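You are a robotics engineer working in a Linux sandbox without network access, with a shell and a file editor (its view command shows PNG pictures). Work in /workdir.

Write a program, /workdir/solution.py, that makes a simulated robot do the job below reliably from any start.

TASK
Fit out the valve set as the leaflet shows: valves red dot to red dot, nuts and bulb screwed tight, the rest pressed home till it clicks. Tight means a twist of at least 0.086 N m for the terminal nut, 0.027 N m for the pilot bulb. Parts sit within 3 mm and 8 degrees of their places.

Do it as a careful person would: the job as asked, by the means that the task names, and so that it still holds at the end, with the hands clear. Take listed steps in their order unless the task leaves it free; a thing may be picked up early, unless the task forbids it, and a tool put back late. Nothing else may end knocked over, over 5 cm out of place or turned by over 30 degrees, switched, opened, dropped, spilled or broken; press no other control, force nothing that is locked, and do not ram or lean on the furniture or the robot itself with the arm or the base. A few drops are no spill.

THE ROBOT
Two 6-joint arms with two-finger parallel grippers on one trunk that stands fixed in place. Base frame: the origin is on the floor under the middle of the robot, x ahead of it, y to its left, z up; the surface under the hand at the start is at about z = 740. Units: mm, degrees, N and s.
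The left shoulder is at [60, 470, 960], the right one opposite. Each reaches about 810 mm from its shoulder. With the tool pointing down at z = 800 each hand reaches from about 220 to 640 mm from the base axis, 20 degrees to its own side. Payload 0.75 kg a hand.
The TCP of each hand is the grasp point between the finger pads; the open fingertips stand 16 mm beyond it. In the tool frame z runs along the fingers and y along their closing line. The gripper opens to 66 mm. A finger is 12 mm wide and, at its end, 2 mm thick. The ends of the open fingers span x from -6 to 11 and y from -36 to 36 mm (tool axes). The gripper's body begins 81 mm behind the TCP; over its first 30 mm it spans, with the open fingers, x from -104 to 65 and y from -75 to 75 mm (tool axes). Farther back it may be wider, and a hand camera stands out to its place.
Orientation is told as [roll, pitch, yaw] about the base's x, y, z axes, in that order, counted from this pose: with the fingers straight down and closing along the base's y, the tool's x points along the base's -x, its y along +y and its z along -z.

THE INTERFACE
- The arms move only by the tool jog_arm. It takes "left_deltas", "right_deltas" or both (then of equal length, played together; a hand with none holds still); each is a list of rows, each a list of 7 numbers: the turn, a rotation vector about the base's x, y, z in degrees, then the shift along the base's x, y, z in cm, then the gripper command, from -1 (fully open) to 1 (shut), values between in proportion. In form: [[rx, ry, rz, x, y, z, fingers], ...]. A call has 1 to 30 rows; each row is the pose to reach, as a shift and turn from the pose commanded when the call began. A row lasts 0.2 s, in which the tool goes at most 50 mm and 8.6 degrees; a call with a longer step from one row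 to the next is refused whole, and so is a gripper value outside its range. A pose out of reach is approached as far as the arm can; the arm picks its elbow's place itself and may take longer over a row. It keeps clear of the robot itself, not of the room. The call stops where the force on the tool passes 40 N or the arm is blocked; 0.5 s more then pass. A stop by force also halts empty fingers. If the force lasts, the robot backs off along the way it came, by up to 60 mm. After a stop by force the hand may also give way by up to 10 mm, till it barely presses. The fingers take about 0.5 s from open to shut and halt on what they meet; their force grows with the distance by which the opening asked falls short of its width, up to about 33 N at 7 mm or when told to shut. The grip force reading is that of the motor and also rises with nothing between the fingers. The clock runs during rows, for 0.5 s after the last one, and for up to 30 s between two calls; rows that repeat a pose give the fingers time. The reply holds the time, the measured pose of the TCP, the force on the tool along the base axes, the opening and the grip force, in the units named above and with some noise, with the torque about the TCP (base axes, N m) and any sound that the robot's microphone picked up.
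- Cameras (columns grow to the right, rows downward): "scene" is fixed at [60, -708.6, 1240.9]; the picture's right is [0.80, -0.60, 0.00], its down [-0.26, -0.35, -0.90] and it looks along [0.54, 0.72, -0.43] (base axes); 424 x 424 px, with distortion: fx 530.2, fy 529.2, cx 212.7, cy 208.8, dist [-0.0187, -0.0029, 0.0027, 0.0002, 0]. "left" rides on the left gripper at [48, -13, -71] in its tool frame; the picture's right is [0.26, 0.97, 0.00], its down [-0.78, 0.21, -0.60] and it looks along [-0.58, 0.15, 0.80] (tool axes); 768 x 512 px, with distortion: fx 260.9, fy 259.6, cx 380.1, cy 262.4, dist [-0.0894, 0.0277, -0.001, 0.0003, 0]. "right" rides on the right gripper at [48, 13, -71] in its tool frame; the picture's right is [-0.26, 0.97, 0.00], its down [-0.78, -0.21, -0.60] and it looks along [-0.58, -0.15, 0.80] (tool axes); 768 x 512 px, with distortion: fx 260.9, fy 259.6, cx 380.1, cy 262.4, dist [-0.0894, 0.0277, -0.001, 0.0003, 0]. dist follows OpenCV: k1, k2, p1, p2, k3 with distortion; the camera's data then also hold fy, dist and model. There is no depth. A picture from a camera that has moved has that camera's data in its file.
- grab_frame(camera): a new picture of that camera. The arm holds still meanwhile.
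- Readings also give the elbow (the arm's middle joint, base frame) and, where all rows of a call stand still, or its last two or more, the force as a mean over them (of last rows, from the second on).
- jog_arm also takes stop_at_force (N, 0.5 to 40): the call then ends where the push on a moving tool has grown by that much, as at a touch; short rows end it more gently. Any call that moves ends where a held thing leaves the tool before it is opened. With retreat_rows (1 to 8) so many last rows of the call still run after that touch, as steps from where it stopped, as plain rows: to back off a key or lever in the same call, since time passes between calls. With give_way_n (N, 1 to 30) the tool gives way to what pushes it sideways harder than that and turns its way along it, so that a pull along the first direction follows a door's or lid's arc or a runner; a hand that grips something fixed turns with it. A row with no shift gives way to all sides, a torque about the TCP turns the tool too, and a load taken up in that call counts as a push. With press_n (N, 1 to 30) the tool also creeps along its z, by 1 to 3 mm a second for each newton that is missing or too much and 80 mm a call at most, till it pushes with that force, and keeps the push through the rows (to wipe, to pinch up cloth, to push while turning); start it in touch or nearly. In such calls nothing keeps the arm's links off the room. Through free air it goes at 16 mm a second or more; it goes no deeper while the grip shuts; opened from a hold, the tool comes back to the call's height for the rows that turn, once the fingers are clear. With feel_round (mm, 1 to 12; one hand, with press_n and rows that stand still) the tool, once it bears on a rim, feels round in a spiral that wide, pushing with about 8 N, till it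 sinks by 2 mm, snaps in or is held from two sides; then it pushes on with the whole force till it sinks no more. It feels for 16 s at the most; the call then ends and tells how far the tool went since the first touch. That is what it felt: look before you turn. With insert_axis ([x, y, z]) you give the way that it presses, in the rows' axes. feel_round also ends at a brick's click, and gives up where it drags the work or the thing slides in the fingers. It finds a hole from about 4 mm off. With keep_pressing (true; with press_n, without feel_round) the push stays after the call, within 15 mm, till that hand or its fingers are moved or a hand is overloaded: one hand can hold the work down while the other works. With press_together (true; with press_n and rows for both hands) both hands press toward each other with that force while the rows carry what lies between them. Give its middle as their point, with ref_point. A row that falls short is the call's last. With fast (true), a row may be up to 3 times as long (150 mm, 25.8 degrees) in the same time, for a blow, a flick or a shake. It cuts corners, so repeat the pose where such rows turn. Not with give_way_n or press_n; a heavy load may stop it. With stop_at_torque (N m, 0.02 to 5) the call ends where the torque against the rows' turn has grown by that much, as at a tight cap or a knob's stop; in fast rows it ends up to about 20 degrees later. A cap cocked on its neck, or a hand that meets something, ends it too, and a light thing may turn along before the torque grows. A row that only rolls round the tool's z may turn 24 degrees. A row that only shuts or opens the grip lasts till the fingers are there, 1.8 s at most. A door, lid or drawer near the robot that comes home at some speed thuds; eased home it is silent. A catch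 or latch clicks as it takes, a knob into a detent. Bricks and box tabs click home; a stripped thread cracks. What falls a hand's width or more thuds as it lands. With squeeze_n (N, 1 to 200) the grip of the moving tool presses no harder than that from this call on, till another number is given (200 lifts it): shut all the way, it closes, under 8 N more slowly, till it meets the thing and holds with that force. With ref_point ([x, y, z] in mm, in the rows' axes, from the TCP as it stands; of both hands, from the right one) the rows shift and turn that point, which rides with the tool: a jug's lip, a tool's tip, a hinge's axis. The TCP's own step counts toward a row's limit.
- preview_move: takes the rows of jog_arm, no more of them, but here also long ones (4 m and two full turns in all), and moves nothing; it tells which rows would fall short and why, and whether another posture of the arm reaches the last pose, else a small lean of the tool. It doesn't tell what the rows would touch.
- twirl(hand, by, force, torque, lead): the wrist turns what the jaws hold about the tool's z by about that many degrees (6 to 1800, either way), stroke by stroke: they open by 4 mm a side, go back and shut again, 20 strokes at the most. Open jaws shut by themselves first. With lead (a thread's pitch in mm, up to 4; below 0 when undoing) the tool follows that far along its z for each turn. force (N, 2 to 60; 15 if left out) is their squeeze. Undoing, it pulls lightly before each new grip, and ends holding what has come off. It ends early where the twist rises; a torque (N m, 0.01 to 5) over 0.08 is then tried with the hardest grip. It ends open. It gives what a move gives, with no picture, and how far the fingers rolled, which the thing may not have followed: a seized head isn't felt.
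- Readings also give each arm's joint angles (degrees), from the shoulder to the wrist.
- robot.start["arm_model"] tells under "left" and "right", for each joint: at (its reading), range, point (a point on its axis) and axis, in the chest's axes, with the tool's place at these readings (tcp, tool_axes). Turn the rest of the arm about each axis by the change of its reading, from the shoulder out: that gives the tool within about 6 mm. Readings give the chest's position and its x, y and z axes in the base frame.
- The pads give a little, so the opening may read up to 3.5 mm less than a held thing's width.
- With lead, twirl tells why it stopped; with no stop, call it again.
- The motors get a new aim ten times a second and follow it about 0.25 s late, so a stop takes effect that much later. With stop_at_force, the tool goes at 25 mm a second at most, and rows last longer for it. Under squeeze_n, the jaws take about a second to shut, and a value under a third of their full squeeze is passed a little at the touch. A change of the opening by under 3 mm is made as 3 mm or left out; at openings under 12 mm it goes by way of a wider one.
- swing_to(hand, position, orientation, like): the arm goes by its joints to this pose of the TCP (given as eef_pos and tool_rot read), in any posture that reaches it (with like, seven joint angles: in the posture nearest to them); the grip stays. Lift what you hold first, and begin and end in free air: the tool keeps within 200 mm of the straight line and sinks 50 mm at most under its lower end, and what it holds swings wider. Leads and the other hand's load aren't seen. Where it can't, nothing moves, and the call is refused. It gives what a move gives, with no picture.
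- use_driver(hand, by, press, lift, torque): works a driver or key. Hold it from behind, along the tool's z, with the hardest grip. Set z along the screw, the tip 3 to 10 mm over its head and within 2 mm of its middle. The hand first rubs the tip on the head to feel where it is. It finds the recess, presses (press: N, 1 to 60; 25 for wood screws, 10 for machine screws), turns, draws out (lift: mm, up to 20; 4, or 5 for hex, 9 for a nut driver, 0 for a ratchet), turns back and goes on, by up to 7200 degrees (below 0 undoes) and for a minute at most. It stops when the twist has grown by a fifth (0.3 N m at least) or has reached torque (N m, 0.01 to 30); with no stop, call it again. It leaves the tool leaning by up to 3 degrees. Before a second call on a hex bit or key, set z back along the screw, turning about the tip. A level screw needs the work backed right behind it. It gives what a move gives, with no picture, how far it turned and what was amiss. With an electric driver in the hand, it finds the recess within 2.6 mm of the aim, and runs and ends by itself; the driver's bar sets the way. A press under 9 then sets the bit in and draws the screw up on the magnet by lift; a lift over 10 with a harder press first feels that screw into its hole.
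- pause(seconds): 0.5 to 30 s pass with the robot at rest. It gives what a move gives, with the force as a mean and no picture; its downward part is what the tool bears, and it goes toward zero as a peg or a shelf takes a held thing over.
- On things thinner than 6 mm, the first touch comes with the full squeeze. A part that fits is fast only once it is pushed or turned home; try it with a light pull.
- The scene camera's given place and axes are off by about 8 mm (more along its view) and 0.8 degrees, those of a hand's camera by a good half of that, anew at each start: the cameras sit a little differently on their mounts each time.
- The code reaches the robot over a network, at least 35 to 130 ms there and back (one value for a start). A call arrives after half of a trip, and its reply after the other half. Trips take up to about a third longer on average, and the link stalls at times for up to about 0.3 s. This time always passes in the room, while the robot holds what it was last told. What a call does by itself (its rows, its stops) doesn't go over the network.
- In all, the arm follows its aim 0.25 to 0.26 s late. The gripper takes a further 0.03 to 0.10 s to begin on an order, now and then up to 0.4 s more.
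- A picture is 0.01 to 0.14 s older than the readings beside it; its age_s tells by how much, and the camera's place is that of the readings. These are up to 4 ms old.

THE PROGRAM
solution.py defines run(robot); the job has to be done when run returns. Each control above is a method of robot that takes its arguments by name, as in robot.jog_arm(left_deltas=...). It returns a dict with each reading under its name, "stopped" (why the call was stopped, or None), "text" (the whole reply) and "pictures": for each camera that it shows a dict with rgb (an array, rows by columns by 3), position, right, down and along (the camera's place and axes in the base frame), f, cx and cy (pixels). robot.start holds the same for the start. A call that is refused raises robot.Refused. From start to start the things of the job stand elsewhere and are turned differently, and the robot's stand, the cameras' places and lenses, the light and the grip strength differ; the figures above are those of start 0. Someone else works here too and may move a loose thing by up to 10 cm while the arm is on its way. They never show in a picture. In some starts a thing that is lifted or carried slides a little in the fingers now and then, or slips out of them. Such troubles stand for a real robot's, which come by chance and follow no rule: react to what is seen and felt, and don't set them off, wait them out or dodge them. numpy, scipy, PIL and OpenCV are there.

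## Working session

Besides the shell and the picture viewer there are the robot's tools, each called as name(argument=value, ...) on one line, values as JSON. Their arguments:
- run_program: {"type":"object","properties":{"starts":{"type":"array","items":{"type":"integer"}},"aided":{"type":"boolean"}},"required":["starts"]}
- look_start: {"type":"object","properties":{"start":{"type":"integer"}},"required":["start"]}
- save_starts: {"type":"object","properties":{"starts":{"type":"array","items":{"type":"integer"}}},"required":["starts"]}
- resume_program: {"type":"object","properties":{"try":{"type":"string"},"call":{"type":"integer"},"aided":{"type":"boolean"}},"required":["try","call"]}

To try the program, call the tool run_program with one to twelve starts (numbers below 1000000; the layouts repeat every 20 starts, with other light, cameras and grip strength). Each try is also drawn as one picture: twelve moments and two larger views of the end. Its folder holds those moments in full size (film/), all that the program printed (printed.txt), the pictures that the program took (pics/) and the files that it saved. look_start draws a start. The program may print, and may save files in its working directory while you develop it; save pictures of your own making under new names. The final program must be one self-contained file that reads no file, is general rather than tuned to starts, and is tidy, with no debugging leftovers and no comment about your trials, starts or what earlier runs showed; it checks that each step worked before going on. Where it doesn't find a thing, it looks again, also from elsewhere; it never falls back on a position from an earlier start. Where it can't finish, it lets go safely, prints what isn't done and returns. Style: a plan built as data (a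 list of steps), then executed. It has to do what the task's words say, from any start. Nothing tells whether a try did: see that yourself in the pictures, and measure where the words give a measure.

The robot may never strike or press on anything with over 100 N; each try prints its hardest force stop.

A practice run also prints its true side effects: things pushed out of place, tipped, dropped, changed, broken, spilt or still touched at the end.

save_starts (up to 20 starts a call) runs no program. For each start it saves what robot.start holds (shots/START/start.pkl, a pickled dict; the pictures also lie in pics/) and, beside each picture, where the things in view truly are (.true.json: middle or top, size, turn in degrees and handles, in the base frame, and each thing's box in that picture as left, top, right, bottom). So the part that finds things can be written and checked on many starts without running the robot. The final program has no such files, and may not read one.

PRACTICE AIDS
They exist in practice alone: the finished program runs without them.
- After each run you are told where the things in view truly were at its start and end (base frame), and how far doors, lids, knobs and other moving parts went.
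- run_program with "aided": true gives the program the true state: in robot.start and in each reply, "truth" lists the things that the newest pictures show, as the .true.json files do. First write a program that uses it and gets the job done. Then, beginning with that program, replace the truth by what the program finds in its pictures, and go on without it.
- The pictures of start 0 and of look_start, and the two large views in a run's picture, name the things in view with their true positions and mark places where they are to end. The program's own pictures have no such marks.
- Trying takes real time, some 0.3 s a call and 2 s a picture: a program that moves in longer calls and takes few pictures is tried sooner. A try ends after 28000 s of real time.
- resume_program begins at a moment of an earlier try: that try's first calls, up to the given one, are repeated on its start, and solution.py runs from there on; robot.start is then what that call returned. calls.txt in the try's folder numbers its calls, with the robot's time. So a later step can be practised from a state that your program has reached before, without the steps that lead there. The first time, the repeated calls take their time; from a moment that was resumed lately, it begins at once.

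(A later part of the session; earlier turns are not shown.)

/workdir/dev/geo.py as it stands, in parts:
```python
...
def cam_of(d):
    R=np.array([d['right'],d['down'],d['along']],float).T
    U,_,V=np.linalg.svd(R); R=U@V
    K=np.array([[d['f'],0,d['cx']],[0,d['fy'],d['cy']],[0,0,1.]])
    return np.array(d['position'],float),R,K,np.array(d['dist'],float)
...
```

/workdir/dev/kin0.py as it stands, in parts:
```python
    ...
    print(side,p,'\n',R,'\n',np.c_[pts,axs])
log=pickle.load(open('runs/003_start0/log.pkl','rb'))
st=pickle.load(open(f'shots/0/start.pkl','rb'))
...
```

```bash
cd /workdir && cat > dev/x_base.py <<'E'
import numpy as np, json, cv2, pickle, os, time
from scipy.spatial.transform import Rotation as Rot
np.set_printoptions(precision=2,suppress=True,linewidth=200)
DOWN=np.diag([-1.,1,-1])
def rpy2R(r): return Rot.from_euler('xyz',r,degrees=True).as_matrix()@DOWN
def R2rpy(R): return Rot.from_matrix(R@DOWN).as_euler('xyz',degrees=True)
def Rz(a): return Rot.from_euler('z',a,degrees=True).as_matrix()
def Ry(a): return Rot.from_euler('y',a,degrees=True).as_matrix()
def Rx(a): return Rot.from_euler('x',a,degrees=True).as_matrix()
SH={'left':np.array([60,470,960.]),'right':np.array([60,-470,960.])}
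def reach(side,p,R): return np.linalg.norm(p-199.75*R[:,2]-SH[side])
def lean(az,tilt,yaw=None):
    yaw=az if yaw is None else yaw
    return Rz(az)@Ry(-tilt)@Rz(yaw-az)@DOWN
def azim(side,p): return np.degrees(np.arctan2(p[1]-SH[side][1],p[0]-SH[side][0]))
LOG=[]
class Arm:
    def __init__(s,robot,side):
        s.robot=robot; s.side=side; s.last=robot.start
        s.p=np.array(robot.start[side+'_eef_pos']); s.R=rpy2R(robot.start[side+'_tool_rot']); s.g=-1.; s.quiet=False
    def meas(s):
        return np.array(s.last[s.side+'_eef_pos']), rpy2R(s.last[s.side+'_tool_rot'])
    def note(s,r,tag=''):
        s.last=r
        k=s.side
        p,R=s.meas()
        extra=[l for l in r['text'].split('\n') if not l.startswith(('left_','right_','time','chest','left joints','right joints','truth'))]
        if not s.quiet: print(tag,'t',r['time'],'cmd',s.p.round(1),'err',(p-s.p).round(1),Rot.from_matrix(R@s.R.T).as_rotvec(degrees=True).round(1),'F',r[k+'_ft_force'],'T',r[k+'_wrist_torque'],'w',r[k+'_grip_width'],r[k+'_grasp_force'],'q',r[k+'_joint angles'],r['stopped'],extra)
    def go(s,p,R=None,g=None,step=30,hold=0,**kw):
        p=np.array(p,float); R=s.R if R is None else R
        if reach(s.side,p,R)>602: print('OUT OF REACH',p,reach(s.side,p,R)); return None
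        if g is not None: s.g=g
        rv=Rot.from_matrix(R@s.R.T).as_rotvec(degrees=True); d=p-s.p
        n=int(max(1,np.ceil(np.linalg.norm(d)/step),np.ceil(np.linalg.norm(rv)/7)))
        n=min(n,30-hold)
        rows=[]
        for i in range(1,n+1):
            Ri=Rot.from_rotvec(rv*i/n,degrees=True).as_matrix()@s.R
            w0=s.p-199.75*s.R[:,2]; w1=p-199.75*R[:,2]
            pi=s.p+d*i/n
            w=pi-199.75*Ri[:,2]-SH[s.side]; L=np.linalg.norm(w)
            if L>602: pi=pi-w*(1-602/L)
            rows.append(list(rv*i/n)+list((pi-s.p)/10)+[s.g])
        rows+= [rows[-1]]*hold
        r=s.robot.jog_arm(**{s.side+'_deltas':[[float(x) for x in q] for q in rows]},**kw)
        s.p=p; s.R=R
        s.note(r,'go')
        return r
    def snap(s,tag,cam=None):
        r=s.robot.grab_frame(camera=cam or s.side)
        pic=r['pictures'][cam or s.side]
        LOG.append(dict(tag=tag,pic=pic,read={k:v for k,v in s.last.items() if k!='pictures'},reply={k:v for k,v in r.items() if k!='pictures'},cmd=(s.p.copy(),s.R.copy()),side=s.side,cam=cam or s.side))
        return r
def dump():
    pickle.dump(LOG,open('log.pkl','wb'))
E
cat > dev/x1.py <<'E'
def run(robot):
    L=Arm(robot,'left'); R=Arm(robot,'right')
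    L.go([330,450,1000])
    n=np.array([-0.885,-0.06,0.46])
    b0=np.array([690,-105,745.]); up=np.array([127,0,250.]); al=np.array([-0.07,0.9975,0])
    for A,pts in ((R,[(50,0.85),(150,0.85),(150,0.55),(50,0.55),(50,0.3),(140,0.3)]),(L,[(360,0.85),(260,0.85),(260,0.55),(360,0.55),(360,0.3),(250,0.3)])):
        for (u,v) in pts:
            c=b0+al*u+up*v
            az=azim(A.side,c)*0.6
            Rt=lean(az,68 if v>0.4 else 55)
            for d in range(35,200,3):
                p=c+n*d+[0,0,5]
                if reach(A.side,p,Rt)<598: break
            print(d)
            A.go(p,Rt,hold=2)
            A.snap(f'leaf{u}_{v}')
        A.go([400,300 if A is L else -350,980],lean(0,20))
    dump()
E
cat dev/x_base.py dev/x1.py > solution.py
```

```text
(no output)
```

run_program(starts=[0])

```text
start 0: the program ran to its end; ended at 35 s after 26 calls; force stops 0; side effects: none; picture: runs/004_start0/film.png
truly, at the start (base frame, mm): valve set case middle [566.0, -2.0, 777.0], turned -86.0 degrees; copper strap middle [503.0, -246.0, 760.0], turned -94.0 degrees; silvered valve middle [473.0, 233.0, 791.0], turned -85.0 degrees; silvered valve middle [600.0, 244.0, 791.0], turned -85.0 degrees; silvered valve middle [409.0, 228.0, 791.0], turned -85.0 degrees; blue valve middle [536.0, 239.0, 791.0], turned -85.0 degrees; red coil middle [575.0, 300.0, 787.0], turned -85.0 degrees; green coil middle [425.0, 288.0, 787.0], turned -85.0 degrees; yellow coil middle [500.0, 294.0, 787.0], turned -85.0 degrees; plug-in condenser middle [549.0, -308.0, 773.0], turned -94.0 degrees; resistor cartridge middle [553.0, -250.0, 754.0], turned -94.0 degrees; tuning wheel middle [617.0, -250.0, 758.0], turned -94.0 degrees; tuning wheel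 middle [613.0, -310.0, 758.0], turned -94.0 degrees; small knob middle [464.0, -240.0, 756.0], turned -94.0 degrees; small knob middle [460.0, -299.0, 756.0], turned -94.0 degrees; terminal nut middle [423.0, -237.0, 753.0], turned -94.0 degrees
truly, at the end (base frame, mm): valve set case middle [566.0, -2.0, 777.0], turned -86.0 degrees; copper strap middle [503.0, -246.0, 760.0], turned -94.0 degrees; silvered valve middle [473.0, 233.0, 791.0], turned -85.0 degrees; silvered valve middle [600.0, 244.0, 791.0], turned -85.0 degrees; silvered valve middle [409.0, 228.0, 791.0], turned -85.0 degrees; blue valve middle [536.0, 239.0, 791.0], turned -85.0 degrees; red coil middle [575.0, 300.0, 787.0], turned -85.0 degrees; green coil middle [425.0, 288.0, 787.0], turned -85.0 degrees; yellow coil middle [500.0, 294.0, 787.0], turned -85.0 degrees; plug-in condenser middle [549.0, -308.0, 773.0], turned -94.0 degrees; resistor cartridge middle [553.0, -250.0, 754.0], turned -94.0 degrees; tuning wheel middle [617.0, -250.0, 758.0], turned -94.0 degrees; tuning wheel middle [613.0, -310.0, 758.0], turned -94.0 degrees; small knob middle [464.0, -240.0, 756.0], turned -94.0 degrees; small knob middle [460.0, -299.0, 756.0], turned -94.0 degrees; terminal nut middle [423.0, -237.0, 753.0], turned -94.0 degrees
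 [0.02, -0.08, 0.06] w 66.0 0.1 q [4.5, -14.6, 0.0, 116.2, 0.1, 79.2, 4.3] None []
104
go t 6.4 cmd [ 702.4  -61.4 1010.3] err [ -1.9   2.5 -11.6] [-0.2  1.1  0.9] F [-8.6, -7.3, 0.9] T [0.02, 0.05, -0.08] w 66.0 0.1 q [37.1, 57.3, 0.0, 31.6, -35.6, 30.2, 39.4] None []
197
OUT OF REACH [ 613.11   32.8  1053.12] 602.4477515801742
131
go t 8.6 cmd [633.4  36.8 947.8] err [ -1.1  -1.5 -10. ] [-0.7  0.7  0.7] F [-7.2, -9.8, 2.4] T [0.05, -0.03, 0.04] w 66.0 0.1 q [47.2, 62.6, 0.0, 33.0, -51.4, 29.3, 57.2] None []
44
go t 10.7 cmd [717.4 -57.8 907.7] err [ -0.2  -3.2 -10.8] [-0.1  0.8  0.4] F [-6.7, -6.5, 2.3] T [0.09, 0.0, 0.0] w 66.0 0.0 q [35.9, 67.2, 0.0, 31.7, -47.5, 21.3, 52.3] None []
38
go t 12.4 cmd [691.  -57.4 842.5] err [ 0.9 -4.9 -5.7] [0.3 0.3 0.1] F [-3.5, -3.7, 1.3] T [0.03, -0.08, 0.01] w 66.0 0.1 q [36.4, 68.5, 0.0, 33.6, -30.5, 27.7, 37.8] None []
113
go t 14.3 cmd [618.3  27.9 877. ] err [ -4.5  -5.5 -34.7] [-1.8  1.8  0.8] F [0.4, -0.5, -1.8] T [0.0, 0.0, 0.07] w 66.0 0.0 q [46.6, 66.8, 0.0, 34.6, -35.6, 33.7, 44.7] None []
go t 18.0 cmd [ 400. -350.  980.] err [0.8 1.9 0.7] [ 0.5 -0.   0.1] F [4.9, 2.0, 0.7] T [0.01, -0.05, -0.02] w 66.0 0.0 q [23.8, -8.6, 0.0, 117.4, -9.3, 53.0, 28.2] None []
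35
go t 22.3 cmd [741.8 252.  978.6] err [-1.1  3.3 -7.2] [ 0.3  1.1 -0.6] F [-5.9, 3.1, 3.5] T [0.08, 0.05, 0.08] w 66.0 0.0 q [19.9, 42.4, 0.0, 65.4, -56.5, 10.3, 59.6] None []
35
go t 24.2 cmd [748.8 152.3 978.6] err [-0.5 -0.4 -8.8] [-0.   0.9 -0.7] F [-8.6, 5.6, 0.5] T [-0.07, -0.02, -0.03] w 66.0 0.0 q [27.9, 55.0, 0.0, 41.7, -35.7, 20.3, 39.3] None []
35
go t 25.9 cmd [710.7 152.3 903.6] err [ -0.2   2.  -21.9] [ 0.6  1.6 -1.1] F [6.2, -2.1, -5.5] T [0.04, -0.02, 0.04] w 66.0 0.1 q [29.2, 52.6, 0.0, 63.6, -98.5, 12.2, 103.9] None []
35
go t 27.8 cmd [703.7 252.  903.6] err [ -2.3  -0.8 -18. ] [ 0.2  1.8 -1.2] F [5.4, -1.1, -4.0] T [-0.01, 0.02, 0.02] w 66.0 0.1 q [21.4, 43.5, 0.0, 81.0, -140.2, 13.5, 145.0] None []
35
go t 29.5 cmd [671.9 252.  841.1] err [ 0.2  2.8 -2.3] [-0.6  0.  -0.6] F [1.7, 0.1, -1.4] T [0.0, -0.02, 0.05] w 66.0 0.1 q [21.8, 43.5, 0.0, 84.3, -107.5, 8.2, 113.9] None []
35
go t 31.4 cmd [679.6 142.3 841.1] err [-3.4  2.  -6.4] [-0.3  0.9 -0.9] F [-5.2, 3.6, 3.6] T [-0.05, -0.01, -0.02] w 66.0 0.1 q [31.1, 52.7, 0.0, 65.7, -54.2, 13.9, 62.3] None []
go t 34.5 cmd [400. 300. 980.] err [ 1.  -2.9  0.8] [-0.6 -0.1 -0.5] F [3.7, -3.3, 0.9] T [-0.05, -0.05, 0.03] w 66.0 0.2 q [32.0, -4.3, 0.0, 112.8, -12.1, 54.5, 37.2] None []
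```

```bash
cd /workdir; cat > dev/mont.py <<'E'
import sys,pickle,numpy as np,cv2
def mont(ims,cols,out,scale=1,labels=None):
    ims=[cv2.resize(i,None,fx=scale,fy=scale,interpolation=cv2.INTER_CUBIC if scale>1 else cv2.INTER_AREA) if scale!=1 else i.copy() for i in ims]
    h=max(i.shape[0] for i in ims); w=max(i.shape[1] for i in ims); rows=-(-len(ims)//cols)
    W=np.zeros((h*rows,w*cols,3),np.uint8)
    for k,i in enumerate(ims):
        i=np.ascontiguousarray(i)
        if labels: cv2.putText(i,str(labels[k]),(4,16),0,0.5,(255,255,0),1)
        W[k//cols*h:k//cols*h+i.shape[0],k%cols*w:k%cols*w+i.shape[1]]=i
    cv2.imwrite(out,W[...,::-1])
if __name__=='__main__':
    log=pickle.load(open(sys.argv[1]+'/log.pkl','rb'))
    idx=eval(sys.argv[2]) if len(sys.argv)>2 and sys.argv[2]!='all' else range(len(log))
    idx=list(idx)
    sc=float(sys.argv[3]) if len(sys.argv)>3 else 0.6
    cols=int(sys.argv[4]) if len(sys.argv)>4 else 3
    mont([log[i]['pic']['rgb'][::-1,::-1] if log[i]['pic']['rgb'].shape[1]>500 else log[i]['pic']['rgb'] for i in idx],cols,'/workdir/v.png',sc,[f"{i} {log[i]['tag']}" for i in idx])
E
python3 dev/mont.py runs/004_start0 all 0.65 3
```

```text
(no output)
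```

View /workdir/v.png

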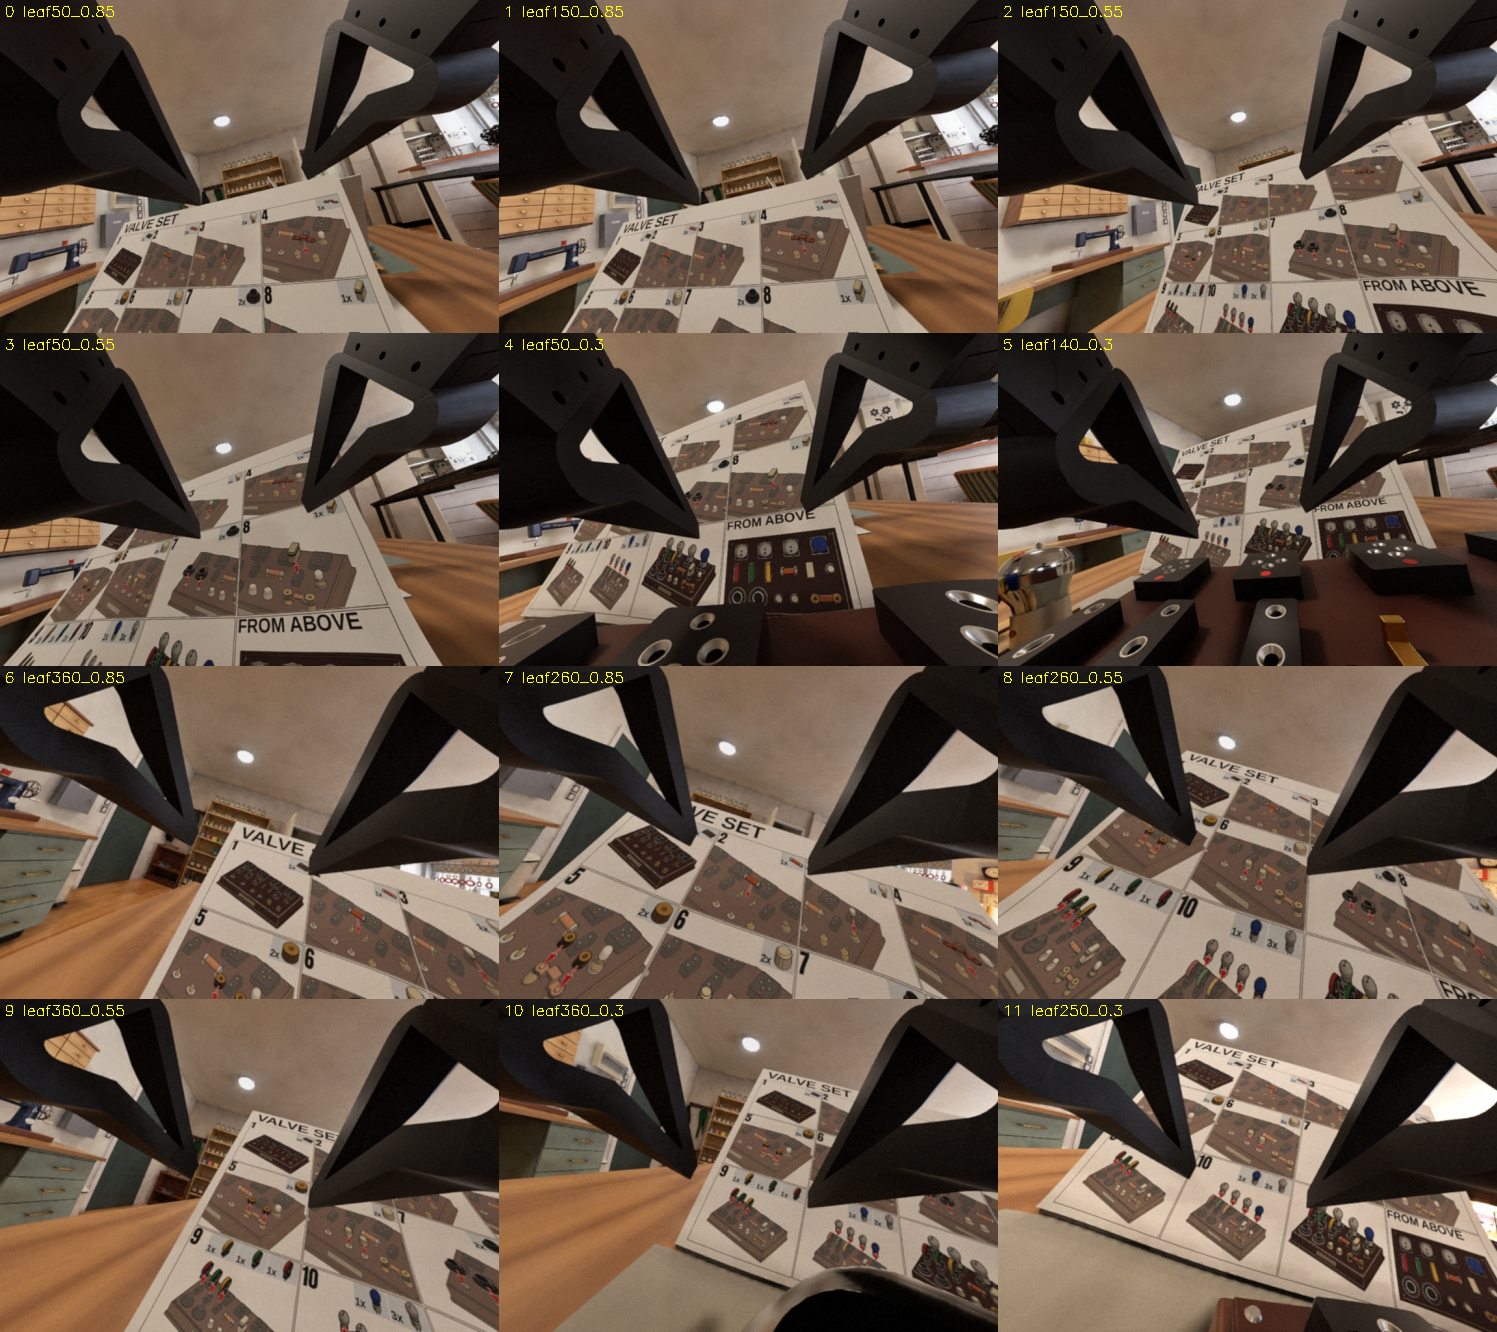

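```bash
cd /workdir; python3 - <<'E'
import sys; sys.path.insert(0,'dev')
from mont import *
log=pickle.load(open('runs/004_start0/log.pkl','rb'))
f=lambda i,x,y,w,h: log[i]['pic']['rgb'][::-1,::-1][y:y+h,x:x+w]
mont([f(4,330,250,240,190),f(3,330,290,240,190),f(0,380,280,240,190),f(7,0,310,240,190),f(8,50,320,240,190),f(11,250,240,240,190)],3,'v.png',2.4)
# leaflet corner in scene pictures
ims=[]
for s in range(20):
    st=pickle.load(open(f'shots/{s}/start.pkl','rb'))
    import json
    from geo import *
    t=[x for x in json.load(open(f'shots/{s}/pics/000_scene.true.json'))['things'] if 'case' in x['name']][0]
    d=st['pictures']['scene']; p,R,K,D=cam_of(d)
    P=np.array([t['centre'][0]+165,t['centre'][1]-50,790.])
    uv=cv2.projectPoints(((P-p)@R)[None],np.zeros(3),np.zeros(3),K,D)[0][0,0]
    ims.append(cv2.getRectSubPix(d['rgb'],(110,90),tuple(uv)))
mont(ims,5,'v2.png',3,list(range(20)))
E
```

```text
(no output)
```

View /workdir/v.png

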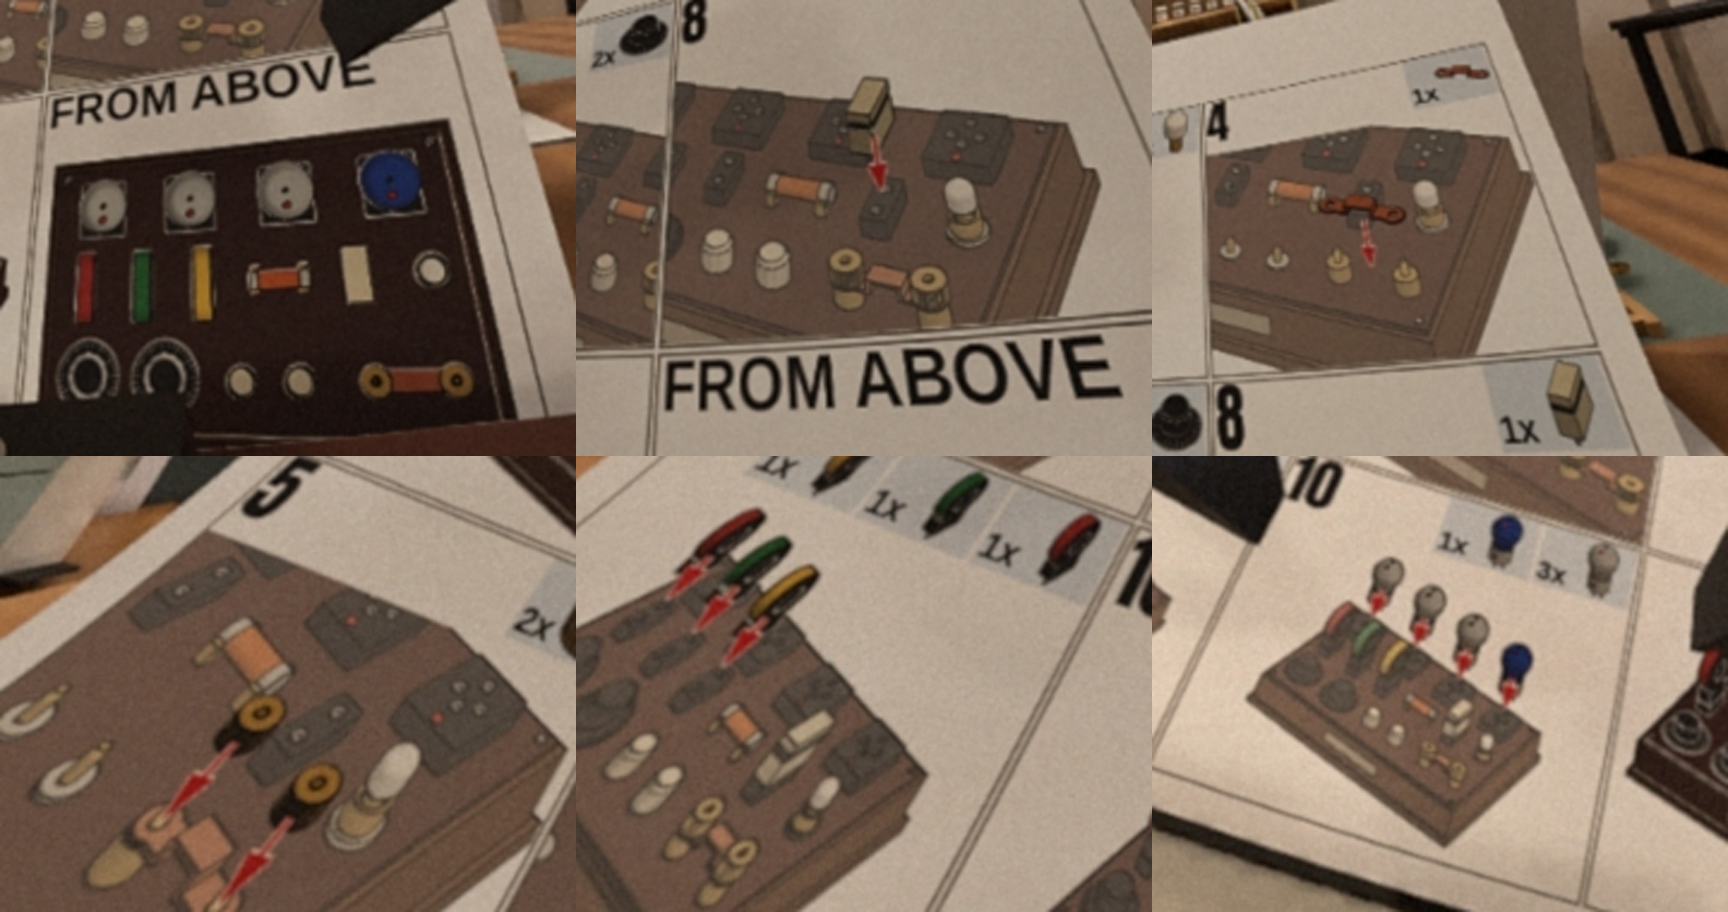

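View /workdir/v2.png

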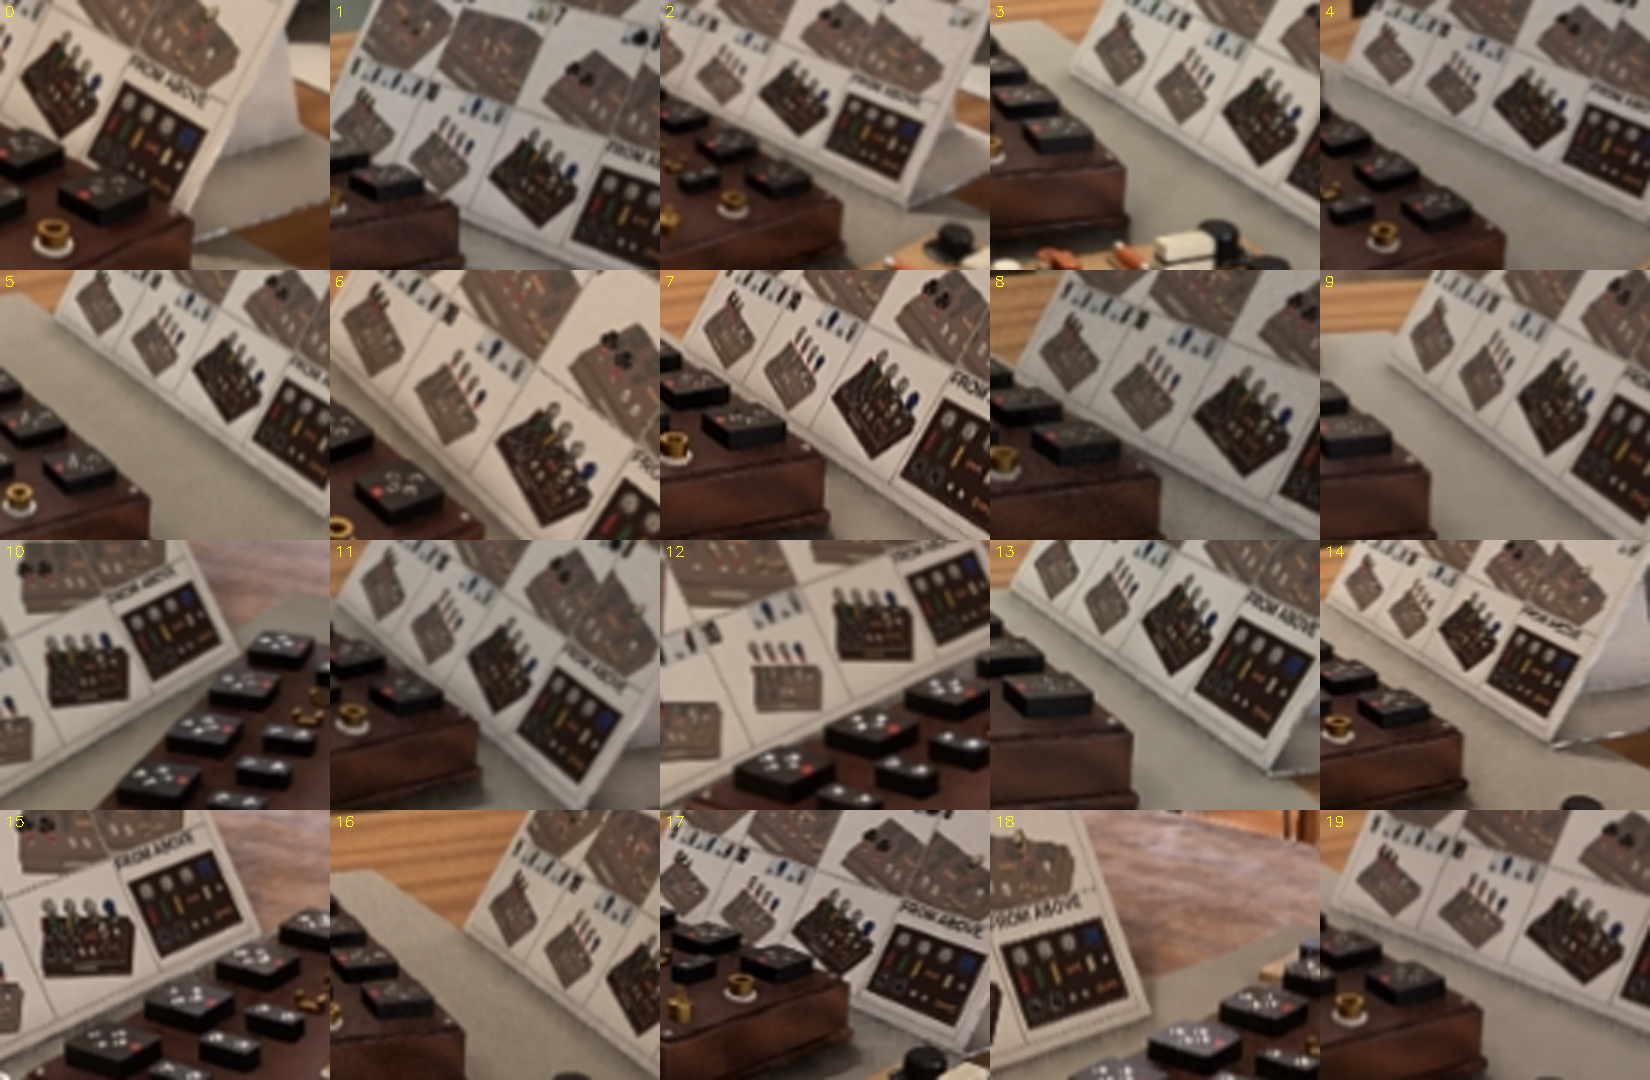

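```bash
cd /workdir && cat > dev/x1.py <<'E'
def fit(A,p,yaw=None,t0=0):
    az=azim(A.side,p)
    for t in range(t0,70,2):
        R=lean(az,t,yaw)
        if reach(A.side,np.array(p,float),R)<596: return R
    return R
def run(robot):
    L=Arm(robot,'left'); R=Arm(robot,'right')
    tr={}
    for t in robot.start['truth']: tr.setdefault(t['name'],t)
    c=np.array(tr['valve set case']['centre']); b=np.array(tr['copper strap']['centre']); k=np.array(tr['blue valve']['centre'])
    L.go([330,450,1000])
    def shots(A,o,lst,tag):
        for dx,dy,z,yaw,t0 in lst:
            p=np.array([o[0]+dx,o[1]+dy,z])
            A.go(p,fit(A,p,yaw,t0),hold=2); A.snap(tag)
    shots(R,b,[(20,-30,920,0,0),(60,-30,860,0,0),(-60,-30,830,0,0),(10,-30,830,0,0),(80,-30,840,0,0),(130,-30,830,0,0),(100,-30,840,80,0),(20,-30,835,80,0),(-50,-30,820,80,0),
      (-50,-30,820,-60,0),(20,-30,835,-60,0),(100,-30,840,-60,0),(-20,-40,810,0,40),(50,-60,830,0,40)],'board')
    R.go([400,-300,920],lean(0,0))
    shots(R,c,[(0,-60,950,0,0),(20,-60,890,10,0),(-40,-100,860,10,0),(20,-100,860,10,0),(80,-100,860,10,0),(70,-30,870,30,0),(0,-30,860,30,0),(-50,-20,860,30,0),(-50,-90,850,90,0),(20,-90,860,90,0),(-50,-90,850,-30,0),(-50,-90,850,None,45),(10,-20,850,None,45)],'case')
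    R.go([400,-350,950],lean(0,0))
    for g in (-1,-0.5,0,0.4,0.7,1):
        R.go([400,-350,950],g=g,hold=4); R.snap('fing')
    R.go([350,-450,1000],g=-1)
    shots(L,c,[(0,60,950,0,0),(20,60,890,-10,0),(-40,100,860,-10,0),(20,100,860,-10,0),(80,100,870,-10,0),(70,30,870,-30,0),(0,30,860,-30,0),(-50,20,860,-30,0),(-50,90,860,None,45)],'case')
    L.go([400,250,950],lean(0,0))
    shots(L,k,[(-30,30,960,0,0),(-100,30,890,0,0),(-20,30,890,0,0),(60,30,890,0,0),(40,30,890,-80,0),(-60,30,890,-80,0),(-60,20,890,70,0),(40,20,890,70,0),(-60,80,880,-70,40),(-160,30,860,0,40)],'rack')
    L.go([350,400,950],lean(0,0))
    for g in (-1,-0.5,0,0.4,0.7,1):
        L.go([350,400,950],g=g,hold=4); L.snap('fing')
    dump()
E
cat dev/x_base.py dev/x1.py > solution.py
```

```text
(no output)
```

run_program(starts=[14], aided=true)

```text
start 14: the program ran to its end; ended at 140 s after 122 calls; force stops 0; side effects: none; picture: runs/005_start14/film.png
truly, at the start (base frame, mm): valve set case middle [495.0, 4.0, 777.0], turned -91.0 degrees; copper strap middle [500.0, -240.0, 760.0], turned -94.0 degrees; silvered valve middle [462.0, 229.0, 791.0], turned -93.0 degrees; silvered valve middle [590.0, 223.0, 791.0], turned -93.0 degrees; silvered valve middle [398.0, 232.0, 791.0], turned -93.0 degrees; blue valve middle [526.0, 226.0, 791.0], turned -93.0 degrees; red coil middle [572.0, 282.0, 787.0], turned -93.0 degrees; green coil middle [422.0, 289.0, 787.0], turned -93.0 degrees; yellow coil middle [497.0, 286.0, 787.0], turned -93.0 degrees; plug-in condenser middle [546.0, -301.0, 773.0], turned -94.0 degrees; resistor cartridge middle [549.0, -243.0, 754.0], turned -94.0 degrees; tuning wheel middle [614.0, -243.0, 758.0], turned -94.0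 degrees; tuning wheel middle [610.0, -303.0, 758.0], turned -94.0 degrees; small knob middle [460.0, -233.0, 756.0], turned -94.0 degrees; small knob middle [456.0, -293.0, 756.0], turned -94.0 degrees; terminal nut middle [419.0, -230.0, 753.0], turned -94.0 degrees
truly, at the end (base frame, mm): valve set case middle [495.0, 4.0, 777.0], turned -91.0 degrees; copper strap middle [498.0, -238.0, 760.0], turned -101.0 degrees; silvered valve middle [462.0, 229.0, 791.0], turned -93.0 degrees; silvered valve middle [590.0, 223.0, 791.0], turned -93.0 degrees; silvered valve middle [398.0, 232.0, 791.0], turned -93.0 degrees; blue valve middle [526.0, 226.0, 791.0], turned -93.0 degrees; red coil middle [572.0, 282.0, 787.0], turned -93.0 degrees; green coil middle [422.0, 289.0, 787.0], turned -93.0 degrees; yellow coil middle [497.0, 286.0, 787.0], turned -93.0 degrees; plug-in condenser middle [520.0, -278.0, 766.0], turned 135.0 degrees; resistor cartridge middle [550.0, -240.0, 754.0], turned -94.0 degrees; tuning wheel middle [614.0, -243.0, 758.0], turned -94.0 degrees; tuning wheel middle [610.0, -303.0, 758.0], turned -94.0 degrees; small knob middle [460.0, -233.0, 756.0], turned -94.0 degrees; small knob middle [456.0, -293.0, 756.0], turned -94.0 degrees; terminal nut middle [419.0, -230.0, 753.0], turned -94.0 degrees
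85.6, 22.2] None []
go t 110.1 cmd [566. 256. 890.] err [ -2.3   3.9 -12.9] [-0.   2.9  0.6] F [9.1, -4.6, 0.3] T [0.03, 0.02, 0.04] w 66.0 0.0 q [22.2, 46.5, 0.0, 52.4, 1.1, 83.8, -57.3] None []
go t 111.9 cmd [466. 256. 890.] err [-2.2  3.9 -5.3] [ 0.   2.7 -0.1] F [5.9, -3.2, -1.3] T [0.04, 0.05, -0.07] w 66.0 0.1 q [27.0, 26.6, 0.0, 86.4, 1.2, 69.5, -53.6] None []
go t 117.3 cmd [466. 246. 890.] err [-5.1  4.7 -4.3] [ 1.1  0.6 -0.2] F [-2.2, 2.4, -1.6] T [-0.03, -0.04, -0.07] w 66.0 0.1 q [29.0, 26.0, 0.0, 87.3, -0.7, 67.8, 99.0] None []
go t 119.2 cmd [566. 246. 890.] err [-5.8  0.9 -1.7] [0.7 0.2 0. ] F [-8.0, 3.0, -1.3] T [0.0, -0.09, 0.05] w 66.0 0.1 q [24.2, 44.5, 0.0, 54.0, -0.6, 82.0, 94.3] None []
go t 124.4 cmd [466. 306. 880.] err [-3.9 -0.7 -1.7] [-0.3  2.1 -1. ] F [3.4, -2.6, -0.3] T [0.03, 0.1, 0.01] w 66.0 0.0 q [21.5, 8.0, 0.0, 127.4, 15.0, 6.8, -63.5] None []
go t 127.8 cmd [366. 256. 860.] err [-0.1  2.9  4.1] [ 1.   1.9 -0.2] F [3.7, -2.4, -1.3] T [-0.05, 0.06, -0.04] w 66.0 0.1 q [34.1, 1.1, 0.0, 141.1, 86.2, 0.9, -52.0] None []
go t 128.7 cmd [350. 400. 950.] err [  14.5 -140.3  -84.9] [-22.2 -30.9   0. ] F [4.9, -3.1, -0.8] T [-0.01, -0.01, 0.07] w 66.0 0.2 q [34.2, 0.6, 0.0, 141.4, 89.0, 0.9, -54.5] None ["left hand out of reach, approached as far as the arm can: row 1 (row 1: the arm can't take that pose from this posture; short by 25.0 mm and 6.0 degrees)"]
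go t 130.2 cmd [350. 400. 950.] err [  14.3 -140.2  -85. ] [-22.2 -30.9   0. ] F [3.0, -2.3, -1.2] T [0.0, -0.04, 0.06] w 66.0 0.0 q [34.2, 0.6, 0.0, 141.5, 89.0, 0.9, -54.5] None []
go t 132.1 cmd [350. 400. 950.] err [  14. -140.  -85.] [-22.2 -30.8   0.1] F [3.6, -2.1, -0.9] T [0.02, 0.0, 0.05] w 50.0 0.1 q [34.2, 0.6, 0.0, 141.5, 89.0, 0.9, -54.5] None []
go t 134.0 cmd [350. 400. 950.] err [  13.8 -140.   -84.9] [-22.1 -30.8   0.1] F [2.7, -2.5, -0.6] T [0.05, 0.03, 0.04] w 33.0 0.1 q [34.1, 0.5, 0.0, 141.6, 89.0, 0.9, -54.5] None []
go t 135.8 cmd [350. 400. 950.] err [  13.7 -139.9  -84.9] [-22.1 -30.8   0.1] F [2.4, -1.7, -1.1] T [0.02, 0.0, 0.04] w 20.0 0.0 q [34.1, 0.5, 0.0, 141.6, 89.0, 0.9, -54.5] None []
go t 137.7 cmd [350. 400. 950.] err [  13.6 -139.8  -84.9] [-22.1 -30.8   0.1] F [1.6, -1.9, 0.3] T [0.03, 0.0, 0.05] w 10.0 0.1 q [34.1, 0.5, 0.0, 141.6, 89.0, 0.9, -54.5] None []
go t 139.5 cmd [350. 400. 950.] err [  13.4 -139.7  -84.9] [-22.1 -30.8   0.1] F [2.0, -2.2, -0.4] T [0.03, -0.01, 0.02] w 0.0 25.6 q [34.1, 0.5, 0.0, 141.7, 89.0, 0.9, -54.5] None []
```

```bash
cd /workdir; python3 dev/mont.py runs/005_start14 "range(12)" 0.72 3; cp v.png v2.png; python3 dev/mont.py runs/005_start14 "range(14,26)" 0.72 3
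```

```text
(no output)
```

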